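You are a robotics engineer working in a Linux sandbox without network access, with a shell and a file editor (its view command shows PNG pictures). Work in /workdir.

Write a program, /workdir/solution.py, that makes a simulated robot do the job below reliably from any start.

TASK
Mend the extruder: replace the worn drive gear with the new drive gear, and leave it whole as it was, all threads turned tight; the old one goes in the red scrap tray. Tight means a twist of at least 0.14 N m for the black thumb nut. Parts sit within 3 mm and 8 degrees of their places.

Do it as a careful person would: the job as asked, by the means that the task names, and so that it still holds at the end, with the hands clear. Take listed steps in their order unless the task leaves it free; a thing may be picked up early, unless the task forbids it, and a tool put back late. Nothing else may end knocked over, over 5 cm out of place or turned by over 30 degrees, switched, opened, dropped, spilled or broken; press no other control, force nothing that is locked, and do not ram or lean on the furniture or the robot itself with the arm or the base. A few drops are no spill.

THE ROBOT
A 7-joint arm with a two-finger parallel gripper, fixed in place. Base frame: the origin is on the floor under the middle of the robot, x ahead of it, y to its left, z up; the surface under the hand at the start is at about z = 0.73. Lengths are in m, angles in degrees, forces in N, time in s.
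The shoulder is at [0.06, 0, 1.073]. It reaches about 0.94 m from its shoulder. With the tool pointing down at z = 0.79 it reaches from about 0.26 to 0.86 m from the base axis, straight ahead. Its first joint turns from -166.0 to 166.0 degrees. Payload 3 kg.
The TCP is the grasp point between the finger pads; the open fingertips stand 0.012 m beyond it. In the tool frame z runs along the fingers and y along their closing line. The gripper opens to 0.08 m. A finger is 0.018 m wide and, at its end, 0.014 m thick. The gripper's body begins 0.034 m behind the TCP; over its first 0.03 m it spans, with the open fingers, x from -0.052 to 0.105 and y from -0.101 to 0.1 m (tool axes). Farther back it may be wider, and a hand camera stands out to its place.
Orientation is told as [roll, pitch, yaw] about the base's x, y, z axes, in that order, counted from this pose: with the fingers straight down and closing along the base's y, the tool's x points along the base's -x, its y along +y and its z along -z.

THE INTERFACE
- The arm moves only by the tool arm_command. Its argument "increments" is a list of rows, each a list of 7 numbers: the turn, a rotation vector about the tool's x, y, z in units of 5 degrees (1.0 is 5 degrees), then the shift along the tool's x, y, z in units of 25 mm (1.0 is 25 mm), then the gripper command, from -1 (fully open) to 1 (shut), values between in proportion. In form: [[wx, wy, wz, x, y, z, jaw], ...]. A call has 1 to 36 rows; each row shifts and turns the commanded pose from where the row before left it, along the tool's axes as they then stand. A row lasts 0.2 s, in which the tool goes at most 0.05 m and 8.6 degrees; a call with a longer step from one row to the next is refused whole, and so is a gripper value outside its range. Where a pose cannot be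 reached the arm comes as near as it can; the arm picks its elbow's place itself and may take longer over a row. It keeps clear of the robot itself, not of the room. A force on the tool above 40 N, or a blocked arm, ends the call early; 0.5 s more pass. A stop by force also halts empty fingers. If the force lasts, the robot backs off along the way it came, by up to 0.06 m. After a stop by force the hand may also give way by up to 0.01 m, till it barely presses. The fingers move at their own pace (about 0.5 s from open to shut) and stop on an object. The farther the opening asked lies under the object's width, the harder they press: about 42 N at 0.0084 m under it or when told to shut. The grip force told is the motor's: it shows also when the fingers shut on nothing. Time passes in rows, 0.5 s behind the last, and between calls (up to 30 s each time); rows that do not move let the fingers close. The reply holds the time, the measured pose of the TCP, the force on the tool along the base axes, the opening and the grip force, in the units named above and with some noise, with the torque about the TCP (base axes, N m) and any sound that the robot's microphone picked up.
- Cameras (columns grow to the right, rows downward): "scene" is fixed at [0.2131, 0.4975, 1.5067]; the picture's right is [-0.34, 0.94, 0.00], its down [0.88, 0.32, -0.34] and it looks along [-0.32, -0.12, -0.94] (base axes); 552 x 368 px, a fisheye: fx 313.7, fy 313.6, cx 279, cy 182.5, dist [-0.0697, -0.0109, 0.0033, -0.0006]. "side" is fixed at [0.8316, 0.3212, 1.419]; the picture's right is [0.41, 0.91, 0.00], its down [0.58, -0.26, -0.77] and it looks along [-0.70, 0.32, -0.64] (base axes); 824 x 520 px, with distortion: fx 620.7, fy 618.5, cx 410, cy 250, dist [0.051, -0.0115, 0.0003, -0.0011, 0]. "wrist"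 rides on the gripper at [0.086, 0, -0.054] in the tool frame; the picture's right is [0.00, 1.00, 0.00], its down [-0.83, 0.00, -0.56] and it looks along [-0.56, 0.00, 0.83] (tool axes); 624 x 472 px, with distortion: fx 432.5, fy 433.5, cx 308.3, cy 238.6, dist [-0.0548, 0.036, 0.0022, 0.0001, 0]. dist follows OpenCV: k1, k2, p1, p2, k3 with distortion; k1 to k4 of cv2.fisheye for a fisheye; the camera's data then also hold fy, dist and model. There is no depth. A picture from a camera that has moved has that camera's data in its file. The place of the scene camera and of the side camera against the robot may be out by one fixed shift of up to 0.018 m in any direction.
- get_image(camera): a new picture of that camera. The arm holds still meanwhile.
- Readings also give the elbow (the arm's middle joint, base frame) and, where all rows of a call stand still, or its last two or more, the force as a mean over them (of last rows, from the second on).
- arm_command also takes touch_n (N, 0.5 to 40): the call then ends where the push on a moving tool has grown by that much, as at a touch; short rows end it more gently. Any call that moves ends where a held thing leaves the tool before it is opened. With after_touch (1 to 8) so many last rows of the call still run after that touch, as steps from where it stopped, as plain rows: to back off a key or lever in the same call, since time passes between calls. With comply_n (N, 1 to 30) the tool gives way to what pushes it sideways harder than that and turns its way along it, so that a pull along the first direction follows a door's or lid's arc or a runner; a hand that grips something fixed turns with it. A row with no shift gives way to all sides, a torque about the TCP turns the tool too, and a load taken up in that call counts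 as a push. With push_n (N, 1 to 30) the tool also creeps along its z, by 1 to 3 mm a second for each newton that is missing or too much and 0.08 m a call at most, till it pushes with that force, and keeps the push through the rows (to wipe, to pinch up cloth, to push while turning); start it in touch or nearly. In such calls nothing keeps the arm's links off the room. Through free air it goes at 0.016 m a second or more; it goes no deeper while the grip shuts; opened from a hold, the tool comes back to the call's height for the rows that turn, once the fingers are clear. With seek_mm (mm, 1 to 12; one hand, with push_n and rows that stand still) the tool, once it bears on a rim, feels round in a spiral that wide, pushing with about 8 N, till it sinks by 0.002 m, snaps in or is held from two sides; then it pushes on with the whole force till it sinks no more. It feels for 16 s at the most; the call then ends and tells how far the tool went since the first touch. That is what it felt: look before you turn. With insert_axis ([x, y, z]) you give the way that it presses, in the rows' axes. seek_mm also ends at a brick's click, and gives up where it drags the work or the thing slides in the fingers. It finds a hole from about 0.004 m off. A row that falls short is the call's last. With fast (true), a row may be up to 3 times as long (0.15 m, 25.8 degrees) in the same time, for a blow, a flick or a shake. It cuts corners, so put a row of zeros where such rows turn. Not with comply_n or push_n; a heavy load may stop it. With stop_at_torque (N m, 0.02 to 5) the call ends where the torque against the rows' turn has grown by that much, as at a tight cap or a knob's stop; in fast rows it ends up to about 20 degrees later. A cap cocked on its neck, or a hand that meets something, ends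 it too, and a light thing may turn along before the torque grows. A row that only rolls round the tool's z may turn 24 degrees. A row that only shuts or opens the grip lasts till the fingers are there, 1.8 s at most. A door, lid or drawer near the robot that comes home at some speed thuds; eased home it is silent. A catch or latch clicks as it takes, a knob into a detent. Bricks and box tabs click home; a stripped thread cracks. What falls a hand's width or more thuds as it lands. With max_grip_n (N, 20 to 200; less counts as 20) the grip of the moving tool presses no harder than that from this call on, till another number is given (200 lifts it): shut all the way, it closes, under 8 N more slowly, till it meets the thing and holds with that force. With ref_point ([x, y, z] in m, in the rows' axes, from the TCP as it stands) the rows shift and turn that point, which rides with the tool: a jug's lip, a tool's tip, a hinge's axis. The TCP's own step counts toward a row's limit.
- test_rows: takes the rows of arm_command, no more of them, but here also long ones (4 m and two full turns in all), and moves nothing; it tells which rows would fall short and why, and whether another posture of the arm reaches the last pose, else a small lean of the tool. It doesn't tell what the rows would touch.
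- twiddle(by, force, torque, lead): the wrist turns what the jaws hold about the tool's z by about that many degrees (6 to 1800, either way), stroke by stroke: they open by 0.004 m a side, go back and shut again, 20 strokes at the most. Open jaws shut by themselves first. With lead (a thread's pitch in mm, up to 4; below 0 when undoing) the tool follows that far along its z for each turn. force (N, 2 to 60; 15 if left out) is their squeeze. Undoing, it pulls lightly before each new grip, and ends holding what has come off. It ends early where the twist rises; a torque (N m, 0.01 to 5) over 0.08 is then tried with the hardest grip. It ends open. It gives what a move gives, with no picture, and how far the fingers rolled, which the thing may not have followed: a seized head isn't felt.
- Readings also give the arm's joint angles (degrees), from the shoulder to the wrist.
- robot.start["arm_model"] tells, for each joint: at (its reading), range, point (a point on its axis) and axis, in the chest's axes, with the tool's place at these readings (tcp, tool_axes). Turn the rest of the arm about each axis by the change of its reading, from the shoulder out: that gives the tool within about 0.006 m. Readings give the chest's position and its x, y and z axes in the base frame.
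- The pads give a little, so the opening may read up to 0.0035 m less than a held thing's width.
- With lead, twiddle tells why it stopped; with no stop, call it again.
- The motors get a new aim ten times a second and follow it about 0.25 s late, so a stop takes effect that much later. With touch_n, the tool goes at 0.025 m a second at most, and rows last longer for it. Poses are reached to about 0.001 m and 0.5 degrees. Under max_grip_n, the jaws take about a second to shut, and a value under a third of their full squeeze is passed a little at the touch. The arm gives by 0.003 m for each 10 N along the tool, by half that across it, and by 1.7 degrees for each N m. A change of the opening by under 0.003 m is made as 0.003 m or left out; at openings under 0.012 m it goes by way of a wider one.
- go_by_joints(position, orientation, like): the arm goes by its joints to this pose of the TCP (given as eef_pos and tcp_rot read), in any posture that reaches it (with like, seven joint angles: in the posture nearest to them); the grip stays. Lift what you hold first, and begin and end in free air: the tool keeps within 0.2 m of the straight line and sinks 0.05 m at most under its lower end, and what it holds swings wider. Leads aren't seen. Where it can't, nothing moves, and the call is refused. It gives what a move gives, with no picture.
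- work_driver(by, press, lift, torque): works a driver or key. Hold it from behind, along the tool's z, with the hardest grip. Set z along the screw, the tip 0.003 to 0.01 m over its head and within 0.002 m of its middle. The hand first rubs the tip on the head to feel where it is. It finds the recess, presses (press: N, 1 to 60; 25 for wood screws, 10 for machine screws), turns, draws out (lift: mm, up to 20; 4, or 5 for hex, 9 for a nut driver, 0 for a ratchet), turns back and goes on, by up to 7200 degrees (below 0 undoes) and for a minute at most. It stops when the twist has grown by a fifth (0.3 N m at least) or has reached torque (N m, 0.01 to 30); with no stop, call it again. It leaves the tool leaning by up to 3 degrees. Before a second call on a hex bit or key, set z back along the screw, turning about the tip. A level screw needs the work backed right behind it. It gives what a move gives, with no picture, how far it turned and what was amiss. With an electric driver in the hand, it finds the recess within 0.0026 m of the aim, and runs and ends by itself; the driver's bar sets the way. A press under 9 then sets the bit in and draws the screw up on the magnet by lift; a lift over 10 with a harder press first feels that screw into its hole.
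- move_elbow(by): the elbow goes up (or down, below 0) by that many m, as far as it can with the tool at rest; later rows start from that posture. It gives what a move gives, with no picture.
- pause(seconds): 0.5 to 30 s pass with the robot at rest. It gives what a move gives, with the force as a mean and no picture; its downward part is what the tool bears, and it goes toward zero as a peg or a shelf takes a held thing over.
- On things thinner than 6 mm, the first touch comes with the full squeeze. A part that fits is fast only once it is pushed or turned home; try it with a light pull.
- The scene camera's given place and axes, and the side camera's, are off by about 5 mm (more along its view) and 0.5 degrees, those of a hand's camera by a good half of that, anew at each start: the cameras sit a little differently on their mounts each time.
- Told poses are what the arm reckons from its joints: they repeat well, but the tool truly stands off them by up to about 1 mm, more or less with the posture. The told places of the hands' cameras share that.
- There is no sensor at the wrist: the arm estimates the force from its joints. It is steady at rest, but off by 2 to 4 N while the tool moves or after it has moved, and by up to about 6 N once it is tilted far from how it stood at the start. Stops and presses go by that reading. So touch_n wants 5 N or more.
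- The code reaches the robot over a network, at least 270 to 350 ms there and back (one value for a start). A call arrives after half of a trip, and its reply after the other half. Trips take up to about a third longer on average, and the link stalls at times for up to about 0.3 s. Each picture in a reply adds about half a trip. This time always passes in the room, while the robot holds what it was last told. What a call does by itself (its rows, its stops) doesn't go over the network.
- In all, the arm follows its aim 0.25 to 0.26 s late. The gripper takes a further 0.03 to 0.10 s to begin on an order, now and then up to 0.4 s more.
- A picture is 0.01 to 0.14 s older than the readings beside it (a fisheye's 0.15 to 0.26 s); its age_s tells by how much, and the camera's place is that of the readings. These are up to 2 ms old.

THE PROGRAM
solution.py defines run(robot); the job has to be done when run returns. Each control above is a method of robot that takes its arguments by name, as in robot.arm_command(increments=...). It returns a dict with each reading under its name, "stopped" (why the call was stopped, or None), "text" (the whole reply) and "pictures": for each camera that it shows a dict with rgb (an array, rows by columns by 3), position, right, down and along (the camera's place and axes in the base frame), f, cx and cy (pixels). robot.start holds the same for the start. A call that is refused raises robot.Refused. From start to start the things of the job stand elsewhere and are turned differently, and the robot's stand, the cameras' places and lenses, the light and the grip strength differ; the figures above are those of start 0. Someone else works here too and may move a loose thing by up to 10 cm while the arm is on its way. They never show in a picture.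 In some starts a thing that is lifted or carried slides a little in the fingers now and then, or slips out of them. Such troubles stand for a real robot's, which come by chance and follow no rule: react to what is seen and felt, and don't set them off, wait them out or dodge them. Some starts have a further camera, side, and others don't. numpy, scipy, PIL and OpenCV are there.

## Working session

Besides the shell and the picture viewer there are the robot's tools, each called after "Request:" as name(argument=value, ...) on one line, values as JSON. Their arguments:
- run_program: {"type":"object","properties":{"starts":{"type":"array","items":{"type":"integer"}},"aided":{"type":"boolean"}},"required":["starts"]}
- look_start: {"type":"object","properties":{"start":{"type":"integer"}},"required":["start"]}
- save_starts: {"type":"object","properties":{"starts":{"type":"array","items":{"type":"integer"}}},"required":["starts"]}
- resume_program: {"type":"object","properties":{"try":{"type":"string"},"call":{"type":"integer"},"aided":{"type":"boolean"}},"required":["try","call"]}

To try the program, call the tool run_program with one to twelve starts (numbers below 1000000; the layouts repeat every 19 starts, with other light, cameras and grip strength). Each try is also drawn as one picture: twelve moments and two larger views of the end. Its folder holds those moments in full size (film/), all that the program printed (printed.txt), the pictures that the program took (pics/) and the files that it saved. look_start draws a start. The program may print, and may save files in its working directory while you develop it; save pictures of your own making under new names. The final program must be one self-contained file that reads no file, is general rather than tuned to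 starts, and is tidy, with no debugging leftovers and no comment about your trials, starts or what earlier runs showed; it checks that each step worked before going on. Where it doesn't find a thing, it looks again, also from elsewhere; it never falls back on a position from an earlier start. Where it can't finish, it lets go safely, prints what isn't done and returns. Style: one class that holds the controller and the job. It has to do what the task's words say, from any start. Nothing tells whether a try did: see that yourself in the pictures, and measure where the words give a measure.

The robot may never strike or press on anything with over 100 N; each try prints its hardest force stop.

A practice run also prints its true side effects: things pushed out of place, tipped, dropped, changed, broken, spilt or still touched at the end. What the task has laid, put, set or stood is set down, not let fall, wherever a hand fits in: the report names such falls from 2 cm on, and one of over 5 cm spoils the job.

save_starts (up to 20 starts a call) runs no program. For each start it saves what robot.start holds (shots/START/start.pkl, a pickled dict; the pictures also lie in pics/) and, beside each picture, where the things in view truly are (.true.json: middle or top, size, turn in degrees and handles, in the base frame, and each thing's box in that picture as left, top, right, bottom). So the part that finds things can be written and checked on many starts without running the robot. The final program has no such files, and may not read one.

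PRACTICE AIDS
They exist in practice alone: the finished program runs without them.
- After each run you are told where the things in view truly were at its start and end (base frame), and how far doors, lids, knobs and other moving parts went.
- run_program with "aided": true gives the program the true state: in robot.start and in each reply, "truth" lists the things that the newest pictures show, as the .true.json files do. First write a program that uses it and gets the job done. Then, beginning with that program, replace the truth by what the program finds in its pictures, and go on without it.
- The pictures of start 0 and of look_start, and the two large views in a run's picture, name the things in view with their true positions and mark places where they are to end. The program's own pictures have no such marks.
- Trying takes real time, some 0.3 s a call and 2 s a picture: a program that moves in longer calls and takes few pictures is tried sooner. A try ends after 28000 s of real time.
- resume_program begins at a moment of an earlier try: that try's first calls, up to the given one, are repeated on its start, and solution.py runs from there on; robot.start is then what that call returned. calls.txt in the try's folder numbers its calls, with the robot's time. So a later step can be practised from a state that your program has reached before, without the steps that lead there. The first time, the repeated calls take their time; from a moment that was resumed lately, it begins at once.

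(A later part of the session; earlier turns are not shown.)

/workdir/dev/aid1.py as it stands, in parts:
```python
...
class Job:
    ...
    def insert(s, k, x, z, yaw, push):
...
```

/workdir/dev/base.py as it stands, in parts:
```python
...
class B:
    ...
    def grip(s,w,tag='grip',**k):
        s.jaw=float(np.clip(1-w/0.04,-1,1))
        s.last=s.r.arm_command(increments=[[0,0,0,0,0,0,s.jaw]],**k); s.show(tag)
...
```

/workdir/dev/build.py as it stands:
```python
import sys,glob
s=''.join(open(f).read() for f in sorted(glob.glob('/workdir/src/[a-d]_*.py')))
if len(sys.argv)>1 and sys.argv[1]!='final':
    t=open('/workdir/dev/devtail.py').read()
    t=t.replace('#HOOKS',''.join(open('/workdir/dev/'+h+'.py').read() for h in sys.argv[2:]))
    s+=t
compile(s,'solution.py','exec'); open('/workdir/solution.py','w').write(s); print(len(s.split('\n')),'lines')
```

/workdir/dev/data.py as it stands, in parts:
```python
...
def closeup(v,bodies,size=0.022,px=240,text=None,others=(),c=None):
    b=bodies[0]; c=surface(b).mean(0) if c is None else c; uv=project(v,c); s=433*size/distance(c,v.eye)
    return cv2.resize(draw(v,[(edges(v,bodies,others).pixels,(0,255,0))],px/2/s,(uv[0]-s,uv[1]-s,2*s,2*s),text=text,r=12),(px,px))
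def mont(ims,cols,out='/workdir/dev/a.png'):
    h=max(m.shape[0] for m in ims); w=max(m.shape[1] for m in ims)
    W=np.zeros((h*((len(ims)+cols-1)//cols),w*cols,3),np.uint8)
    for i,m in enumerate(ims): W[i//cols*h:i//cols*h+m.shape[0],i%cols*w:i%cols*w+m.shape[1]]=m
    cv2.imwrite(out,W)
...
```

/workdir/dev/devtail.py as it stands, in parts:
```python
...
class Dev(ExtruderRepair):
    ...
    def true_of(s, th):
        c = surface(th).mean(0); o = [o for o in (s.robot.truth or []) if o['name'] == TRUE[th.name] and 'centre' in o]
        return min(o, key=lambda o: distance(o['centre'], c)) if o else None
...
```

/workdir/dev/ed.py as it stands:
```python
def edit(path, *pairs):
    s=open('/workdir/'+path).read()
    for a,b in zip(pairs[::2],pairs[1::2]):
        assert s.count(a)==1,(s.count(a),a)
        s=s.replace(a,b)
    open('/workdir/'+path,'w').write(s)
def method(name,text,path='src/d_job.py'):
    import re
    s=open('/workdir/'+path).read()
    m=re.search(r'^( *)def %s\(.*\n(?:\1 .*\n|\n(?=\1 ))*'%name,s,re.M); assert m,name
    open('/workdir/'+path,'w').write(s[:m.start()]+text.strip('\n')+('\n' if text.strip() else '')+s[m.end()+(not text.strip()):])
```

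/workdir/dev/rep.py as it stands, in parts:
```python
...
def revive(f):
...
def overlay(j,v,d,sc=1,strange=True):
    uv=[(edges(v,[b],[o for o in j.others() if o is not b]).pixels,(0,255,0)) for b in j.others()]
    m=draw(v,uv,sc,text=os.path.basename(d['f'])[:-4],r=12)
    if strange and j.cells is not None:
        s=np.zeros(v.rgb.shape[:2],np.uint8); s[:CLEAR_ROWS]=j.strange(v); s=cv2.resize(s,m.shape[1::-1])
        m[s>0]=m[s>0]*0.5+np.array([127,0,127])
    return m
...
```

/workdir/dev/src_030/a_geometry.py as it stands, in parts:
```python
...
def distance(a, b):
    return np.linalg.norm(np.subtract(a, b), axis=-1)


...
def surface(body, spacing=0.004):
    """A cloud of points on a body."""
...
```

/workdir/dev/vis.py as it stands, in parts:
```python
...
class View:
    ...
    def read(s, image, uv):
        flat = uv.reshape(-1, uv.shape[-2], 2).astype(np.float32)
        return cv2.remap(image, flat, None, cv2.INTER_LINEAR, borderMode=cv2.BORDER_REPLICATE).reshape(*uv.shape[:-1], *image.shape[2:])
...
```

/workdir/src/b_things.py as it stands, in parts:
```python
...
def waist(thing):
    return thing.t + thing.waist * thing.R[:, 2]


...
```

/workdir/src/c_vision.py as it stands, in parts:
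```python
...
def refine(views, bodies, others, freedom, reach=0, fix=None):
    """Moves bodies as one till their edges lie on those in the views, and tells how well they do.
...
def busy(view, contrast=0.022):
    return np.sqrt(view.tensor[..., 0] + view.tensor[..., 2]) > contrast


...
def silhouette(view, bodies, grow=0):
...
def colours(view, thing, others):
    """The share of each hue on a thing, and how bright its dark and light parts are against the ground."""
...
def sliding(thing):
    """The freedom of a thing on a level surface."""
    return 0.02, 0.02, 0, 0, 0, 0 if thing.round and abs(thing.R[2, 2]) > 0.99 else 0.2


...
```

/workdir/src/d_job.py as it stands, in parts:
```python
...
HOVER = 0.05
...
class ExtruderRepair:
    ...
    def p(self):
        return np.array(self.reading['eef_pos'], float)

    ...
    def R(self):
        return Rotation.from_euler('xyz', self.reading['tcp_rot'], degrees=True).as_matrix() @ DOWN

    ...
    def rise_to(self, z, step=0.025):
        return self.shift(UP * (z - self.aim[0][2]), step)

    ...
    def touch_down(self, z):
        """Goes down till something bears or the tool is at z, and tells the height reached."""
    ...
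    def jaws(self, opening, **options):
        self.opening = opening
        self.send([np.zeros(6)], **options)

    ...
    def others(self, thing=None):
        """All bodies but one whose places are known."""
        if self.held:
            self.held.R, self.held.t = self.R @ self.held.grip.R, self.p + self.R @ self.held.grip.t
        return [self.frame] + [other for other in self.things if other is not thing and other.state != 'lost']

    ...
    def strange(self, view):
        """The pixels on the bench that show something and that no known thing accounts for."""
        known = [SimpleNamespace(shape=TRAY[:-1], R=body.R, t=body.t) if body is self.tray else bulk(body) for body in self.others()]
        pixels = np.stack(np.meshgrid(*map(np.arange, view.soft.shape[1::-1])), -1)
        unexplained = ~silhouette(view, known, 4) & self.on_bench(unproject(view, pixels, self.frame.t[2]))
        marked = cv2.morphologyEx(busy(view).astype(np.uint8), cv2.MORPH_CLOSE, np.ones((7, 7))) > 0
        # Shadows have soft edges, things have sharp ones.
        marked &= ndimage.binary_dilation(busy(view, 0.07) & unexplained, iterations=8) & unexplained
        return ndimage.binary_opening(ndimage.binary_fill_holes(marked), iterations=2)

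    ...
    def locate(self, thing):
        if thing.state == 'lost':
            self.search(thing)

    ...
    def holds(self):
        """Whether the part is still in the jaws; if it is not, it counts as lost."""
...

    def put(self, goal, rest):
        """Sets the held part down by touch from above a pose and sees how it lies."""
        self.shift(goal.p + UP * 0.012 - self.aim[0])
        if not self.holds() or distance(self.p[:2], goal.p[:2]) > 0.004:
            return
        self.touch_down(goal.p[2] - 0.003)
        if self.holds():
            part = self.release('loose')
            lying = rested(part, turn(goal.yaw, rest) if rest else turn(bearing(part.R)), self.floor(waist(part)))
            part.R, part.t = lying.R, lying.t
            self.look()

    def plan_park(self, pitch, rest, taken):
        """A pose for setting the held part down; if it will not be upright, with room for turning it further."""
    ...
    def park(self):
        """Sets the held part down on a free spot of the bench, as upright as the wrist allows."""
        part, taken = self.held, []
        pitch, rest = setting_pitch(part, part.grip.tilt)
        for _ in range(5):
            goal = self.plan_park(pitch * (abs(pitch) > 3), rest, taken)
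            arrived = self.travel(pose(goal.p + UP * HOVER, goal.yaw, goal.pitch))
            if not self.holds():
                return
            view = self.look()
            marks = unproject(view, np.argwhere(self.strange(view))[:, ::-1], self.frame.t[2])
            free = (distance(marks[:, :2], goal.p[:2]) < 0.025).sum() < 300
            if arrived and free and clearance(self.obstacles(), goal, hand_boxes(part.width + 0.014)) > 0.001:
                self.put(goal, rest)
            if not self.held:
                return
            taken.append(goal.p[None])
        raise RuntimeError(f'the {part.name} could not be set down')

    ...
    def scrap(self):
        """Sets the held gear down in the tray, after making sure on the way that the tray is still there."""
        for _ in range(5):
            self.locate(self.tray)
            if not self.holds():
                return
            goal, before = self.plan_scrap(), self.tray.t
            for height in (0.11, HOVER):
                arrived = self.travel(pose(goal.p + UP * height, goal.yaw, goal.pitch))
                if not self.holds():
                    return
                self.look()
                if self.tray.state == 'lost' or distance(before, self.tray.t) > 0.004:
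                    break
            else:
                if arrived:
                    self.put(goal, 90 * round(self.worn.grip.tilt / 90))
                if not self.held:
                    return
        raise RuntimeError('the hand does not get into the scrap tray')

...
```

Request:
run_program(starts=[61,66,67,73,100,102], aided=true)

```text
start 61: the program ran to its end; ended at 527 s after 300 calls; force stops 0; side effects: none; picture: runs/032_start61/film.png
truly, at the start (base frame, m): new drive gear middle [0.59, -0.374, 0.739], turned -28.0 degrees; extruder cover middle [0.533, -0.396, 0.801], turned -99.0 degrees; black thumb nut middle [0.539, -0.357, 0.813], turned -99.0 degrees; black thumb nut middle [0.527, -0.434, 0.813], turned -99.0 degrees; feed knob middle [0.533, -0.396, 0.817], turned -99.0 degrees; worn drive gear middle [0.533, -0.396, 0.786], turned -99.0 degrees; red scrap tray top [0.432, -0.403, 0.734], turned -110.0 degrees; red scrap tray middle [0.432, -0.403, 0.742], turned -110.0 degrees; extruder leaflet middle [0.773, -0.358, 0.863], turned -100.0 degrees
truly, at the end (base frame, m): new drive gear middle [0.455, -0.389, 0.741], turned -38.0 degrees; extruder cover middle [0.349, -0.527, 0.734], turned 171.0 degrees; black thumb nut middle [0.45, -0.523, 0.737], turned 120.0 degrees; black thumb nut middle [0.413, -0.273, 0.737], turned 125.0 degrees; feed knob middle [0.49, -0.287, 0.739], turned 171.0 degrees; worn drive gear middle [0.435, -0.374, 0.743], turned -95.0 degrees; red scrap tray top [0.431, -0.399, 0.734], turned -111.0 degrees; red scrap tray middle [0.431, -0.399, 0.742], turned -111.0 degrees; extruder leaflet middle [0.773, -0.358, 0.863], turned -100.0 degrees
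332 cover dropped [160, -160, 88] -> loose [160, -159, 4] tilt 0 (true 0 err 1)
405 new ge dropped [-30, 60, 63] -> loose [-31, 59, 13] tilt 0 (true 0 err 1)
484 new ge dropped [0, 1, 112] -> loose [9, -68, 10] tilt 90 (true 90 err 1)
Stopped, as the hand cannot get at the new gear. Not done: put on the new gear; put on the cover; put on the first thumb nut; put on the second thumb nut; put on the feed knob; check the work.
time 527 calls 300 pictures 44 cpu 20

start 66: the program ran to its end; ended at 346 s after 188 calls; force stops 0; side effects: none; picture: runs/032_start66/film.png
truly, at the start (base frame, m): new drive gear middle [0.232, 0.476, 0.739], turned 73.0 degrees; extruder cover middle [0.265, 0.593, 0.801], turned -4.0 degrees; black thumb nut middle [0.226, 0.596, 0.813], turned -4.0 degrees; black thumb nut middle [0.304, 0.591, 0.813], turned -4.0 degrees; feed knob middle [0.265, 0.593, 0.817], turned -4.0 degrees; red scrap tray top [0.383, 0.603, 0.734], turned 175.0 degrees; blue fuse middle [-0.101, 0.57, 0.749], turned -4.0 degrees; grey relay middle [-0.124, 0.619, 0.753], turned -4.0 degrees; red fuse middle [-0.153, 0.573, 0.749], turned -4.0 degrees; fuse holder middle [-0.124, 0.623, 0.738], turned -4.0 degrees; green terminal plug middle [-0.121, 0.673, 0.748], turned -4.0 degrees
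truly, at the end (base frame, m): new drive gear middle [0.232, 0.476, 0.739], turned 73.0 degrees; extruder cover middle [0.418, 0.464, 0.734], turned -94.0 degrees; black thumb nut middle [0.181, 0.518, 0.737], turned -161.0 degrees; black thumb nut middle [0.122, 0.543, 0.737], turned -153.0 degrees; feed knob middle [0.319, 0.51, 0.739], turned -112.0 degrees; worn drive gear middle [0.265, 0.593, 0.786], turned -4.0 degrees; red scrap tray top [0.383, 0.603, 0.734], turned 175.0 degrees; red scrap tray middle [0.383, 0.603, 0.742], turned 175.0 degrees; extruder leaflet middle [0.37, 0.809, 0.863], turned 1.0 degrees; blue fuse middle [-0.101, 0.57, 0.749], turned -4.0 degrees
Stopped, as the cover could not be set down. Not done: take off the cover; put the worn gear in the scrap tray; put on the new gear; put on the cover; put on the first thumb nut; put on the second thumb nut; put on the feed knob; check the work.
time 346 calls 188 pictures 21 cpu 10

start 67: the program ran to its end; ended at 1144 s after 643 calls; force stops 0; side effects: none; picture: runs/032_start67/film.png
truly, at the start (base frame, m): new drive gear middle [0.51, -0.18, 0.739], turned -119.0 degrees; extruder cover middle [0.534, -0.363, 0.801], turned -101.0 degrees; black thumb nut middle [0.541, -0.325, 0.813], turned -101.0 degrees; black thumb nut middle [0.526, -0.402, 0.813], turned -101.0 degrees; feed knob middle [0.534, -0.363, 0.817], turned -101.0 degrees; worn drive gear middle [0.534, -0.363, 0.786], turned -101.0 degrees; red scrap tray top [0.436, -0.329, 0.734], turned -179.0 degrees; red scrap tray middle [0.436, -0.329, 0.742], turned -179.0 degrees
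truly, at the end (base frame, m): new drive gear middle [0.534, -0.363, 0.786], turned -122.0 degrees; extruder cover middle [0.534, -0.364, 0.801], turned -101.0 degrees; black thumb nut middle [0.541, -0.325, 0.813], turned 153.0 degrees; black thumb nut middle [0.526, -0.402, 0.813], turned -12.0 degrees; feed knob middle [0.534, -0.363, 0.817], turned -67.0 degrees; worn drive gear middle [0.437, -0.329, 0.743], turned -101.0 degrees; red scrap tray top [0.436, -0.329, 0.734], turned -179.0 degrees; red scrap tray middle [0.436, -0.329, 0.742], turned -179.0 degrees; extruder leaflet middle [0.743, -0.317, 0.863], turned -93.0 degrees
68 feed k dropped [0, 0, 107] -> on [0, 0, 85] tilt 0 (true 0 err 4)
363 second dropped [155, -57, 110] -> loose [100, -145, 3] tilt 180 (true 180 err 0)
389 cover dropped [1, 0, 82] -> on [0, 0, 72] tilt 0 (true 0 err 1)
527 cover dropped [201, -59, 79] -> loose [202, -59, 4] tilt 0 (true 0 err 1)
617 first  dropped [-38, 0, 110] -> loose [-84, -26, 11] tilt 40 (true 39 err 1)
657 first  dropped [-101, -19, 34] -> loose [-88, -25, 10] tilt 0 (true 0 err 1)
889 second sought -> loose [90, -109, 11] tilt 40 (true 39 err 1)
The extruder is mended and the worn gear is in the scrap tray.
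time 1144 calls 643 pictures 84 cpu 30

start 73: the program ran to its end; ended at 1141 s after 607 calls; force stops 0; side effects: none; picture: runs/032_start73/film.png
truly, at the start (base frame, m): new drive gear middle [0.65, -0.012, 0.739], turned -148.0 degrees; extruder cover middle [0.601, -0.129, 0.801], turned -88.0 degrees; black thumb nut middle [0.6, -0.09, 0.813], turned -88.0 degrees; black thumb nut middle [0.603, -0.168, 0.813], turned -88.0 degrees; feed knob middle [0.601, -0.129, 0.817], turned -88.0 degrees; worn drive gear middle [0.601, -0.129, 0.786], turned -88.0 degrees; red scrap tray top [0.491, -0.123, 0.734], turned -126.0 degrees; red scrap tray middle [0.491, -0.123, 0.742], turned -126.0 degrees
truly, at the end (base frame, m): new drive gear middle [0.602, -0.128, 0.786], turned -73.0 degrees; extruder cover middle [0.601, -0.129, 0.801], turned -88.0 degrees; black thumb nut middle [0.6, -0.09, 0.813], turned 176.0 degrees; black thumb nut middle [0.603, -0.168, 0.813], turned 158.0 degrees; feed knob middle [0.601, -0.129, 0.817], turned -88.0 degrees; worn drive gear middle [0.491, -0.122, 0.743], turned -88.0 degrees; red scrap tray top [0.491, -0.123, 0.734], turned -126.0 degrees; red scrap tray middle [0.491, -0.123, 0.742], turned -126.0 degrees; extruder leaflet middle [0.825, -0.182, 0.863], turned -92.0 degrees
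405 new ge dropped [-87, 39, 112] -> loose [-122, 32, 6] tilt 90 (true 90 err 2)
569 new ge dropped [-140, -122, 33] -> loose [-140, -123, 13] tilt 0 (true 0 err 2)
672 new ge dropped [0, 0, 113] -> loose [-14, -17, 61] tilt 0 (true 0 err 1)
The extruder is mended and the worn gear is in the scrap tray.
time 1141 calls 607 pictures 85 cpu 38

start 100: the program ran to its end; ended at 473 s after 237 calls; force stops 0; side effects: none; picture: runs/032_start100/film.png
truly, at the start (base frame, m): new drive gear middle [0.136, 0.541, 0.739], turned 173.0 degrees; extruder cover middle [0.16, 0.733, 0.801], turned 8.0 degrees; black thumb nut middle [0.121, 0.728, 0.813], turned 8.0 degrees; black thumb nut middle [0.198, 0.739, 0.813], turned 8.0 degrees; feed knob middle [0.16, 0.733, 0.817], turned 8.0 degrees; worn drive gear middle [0.16, 0.733, 0.786], turned 8.0 degrees; red scrap tray top [0.256, 0.671, 0.734], turned 62.0 degrees; red scrap tray middle [0.256, 0.671, 0.742], turned 62.0 degrees
truly, at the end (base frame, m): new drive gear middle [0.136, 0.541, 0.739], turned 173.0 degrees; extruder cover middle [0.113, 0.646, 0.743], turned -15.0 degrees; black thumb nut middle [0.179, 0.595, 0.737], turned -149.0 degrees; black thumb nut middle [0.029, 0.656, 0.737], turned -142.0 degrees; feed knob middle [0.108, 0.619, 0.739], turned -69.0 degrees; worn drive gear middle [0.16, 0.733, 0.786], turned 8.0 degrees; red scrap tray top [0.256, 0.671, 0.734], turned 62.0 degrees; red scrap tray middle [0.256, 0.671, 0.742], turned 62.0 degrees; extruder leaflet middle [0.246, 0.936, 0.863], turned 2.0 degrees; blue fuse middle [-0.195, 0.638, 0.749], turned 8.0 degrees
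466 cover dropped [-48, -49, 104] -> lost [-391, -57, 4] tilt 0 (true 90 err 334)
Stopped, as the cover is nowhere to be seen. Not done: take off the cover; put the worn gear in the scrap tray; put on the new gear; put on the cover; put on the first thumb nut; put on the second thumb nut; put on the feed knob; check the work.
time 473 calls 237 pictures 39 cpu 31

start 102: the program ran to its end; ended at 915 s after 480 calls; force stops 0; side effects: none; picture: runs/032_start102/film.png
truly, at the start (base frame, m): new drive gear middle [0.029, 0.687, 0.739], turned -155.0 degrees; extruder cover middle [0.19, 0.741, 0.801], turned -1.0 degrees; black thumb nut middle [0.151, 0.742, 0.813], turned -1.0 degrees; black thumb nut middle [0.229, 0.741, 0.813], turned -1.0 degrees; feed knob middle [0.19, 0.741, 0.817], turned -1.0 degrees; worn drive gear middle [0.19, 0.741, 0.786], turned -1.0 degrees; red scrap tray top [0.316, 0.761, 0.734], turned 125.0 degrees; red scrap tray middle [0.316, 0.761, 0.742], turned 125.0 degrees
truly, at the end (base frame, m): new drive gear middle [0.19, 0.742, 0.786], turned -156.0 degrees; extruder cover middle [0.19, 0.742, 0.801], turned -1.0 degrees; black thumb nut middle [0.151, 0.742, 0.813], turned -71.0 degrees; black thumb nut middle [0.229, 0.741, 0.813], turned -63.0 degrees; feed knob middle [0.19, 0.741, 0.817], turned -2.0 degrees; worn drive gear middle [0.304, 0.753, 0.743], turned -47.0 degrees; red scrap tray top [0.316, 0.761, 0.734], turned 125.0 degrees; red scrap tray middle [0.316, 0.761, 0.742], turned 125.0 degrees; extruder leaflet middle [0.265, 0.959, 0.863], turned 0.0 degrees; blue fuse middle [-0.175, 0.702, 0.749], turned -1.0 degrees
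208 first  dropped [-16, -23, 110] -> loose [-4, -143, 9] tilt 90 (true 90 err 1)
524 first  sought -> loose [-4, -141, 10] tilt 0 (true 0 err 1)
The extruder is mended and the worn gear is in the scrap tray.
time 915 calls 480 pictures 54 cpu 20
```

```bash
cd /workdir && awk '/> remove cover/{f=1} f' runs/032_start66/log.txt | cut -c1-230 | head -50
```

```text
 296.6 #157 > remove cover
 296.6 #157  > take_off cover
 303.2 #160   > grasp cover pose([0.2642, 0.5932, 0.8103] y176 p0)
 309.6 #165   < grasp True cover held [0.2642, 0.5932, 0.8013] tilt 0 yaw -4 | true err [-0.8, -0.8, -0.7] tilt 0 yaw -4.0
 312.2 #166  < take_off True 
 312.2 #166  > park
 317.0 #169   picture 14
 319.5 #171   picture 15
 322.4 #173   picture 16
 326.1 #175   picture 17
 329.2 #177   picture 18
 329.2 #177 > withdraw
 329.2 #177  > park
 331.3 #179   picture 19
 331.3 #179   > put pose([0.4165, 0.4638, 0.7435] y86 p0) 0
 333.9 #180    > touch_down 0.7405
 337.8 #182    < touch_down 0.7468 
 340.6 #185    picture 20
 340.6 #185    track cover loose [0.417, 0.4638, 0.7343] tilt 0 yaw -93 | true err [-1.0, -0.2, 0.3] tilt 0 yaw -94.0
```

```bash
cd /workdir && export OMP_NUM_THREADS=1 && ls runs/032_start66/v* | tail -8 && python dev/rep.py 3 0.8 $(ls runs/032_start66/v*park* | tail -4) $(ls runs/032_start61/v* | tail -1) $(ls runs/032_start100/v*search* | sed -n 2p)
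```

```text
runs/032_start66/v013_remove-park-put.pkl
runs/032_start66/v014_remove-park.pkl
runs/032_start66/v015_remove-park.pkl
runs/032_start66/v016_remove-park.pkl
runs/032_start66/v017_remove-park.pkl
runs/032_start66/v018_remove-park.pkl
runs/032_start66/v019_withdraw-park.pkl
runs/032_start66/v020_withdraw-park-put.pkl
```

View /workdir/dev/a.png

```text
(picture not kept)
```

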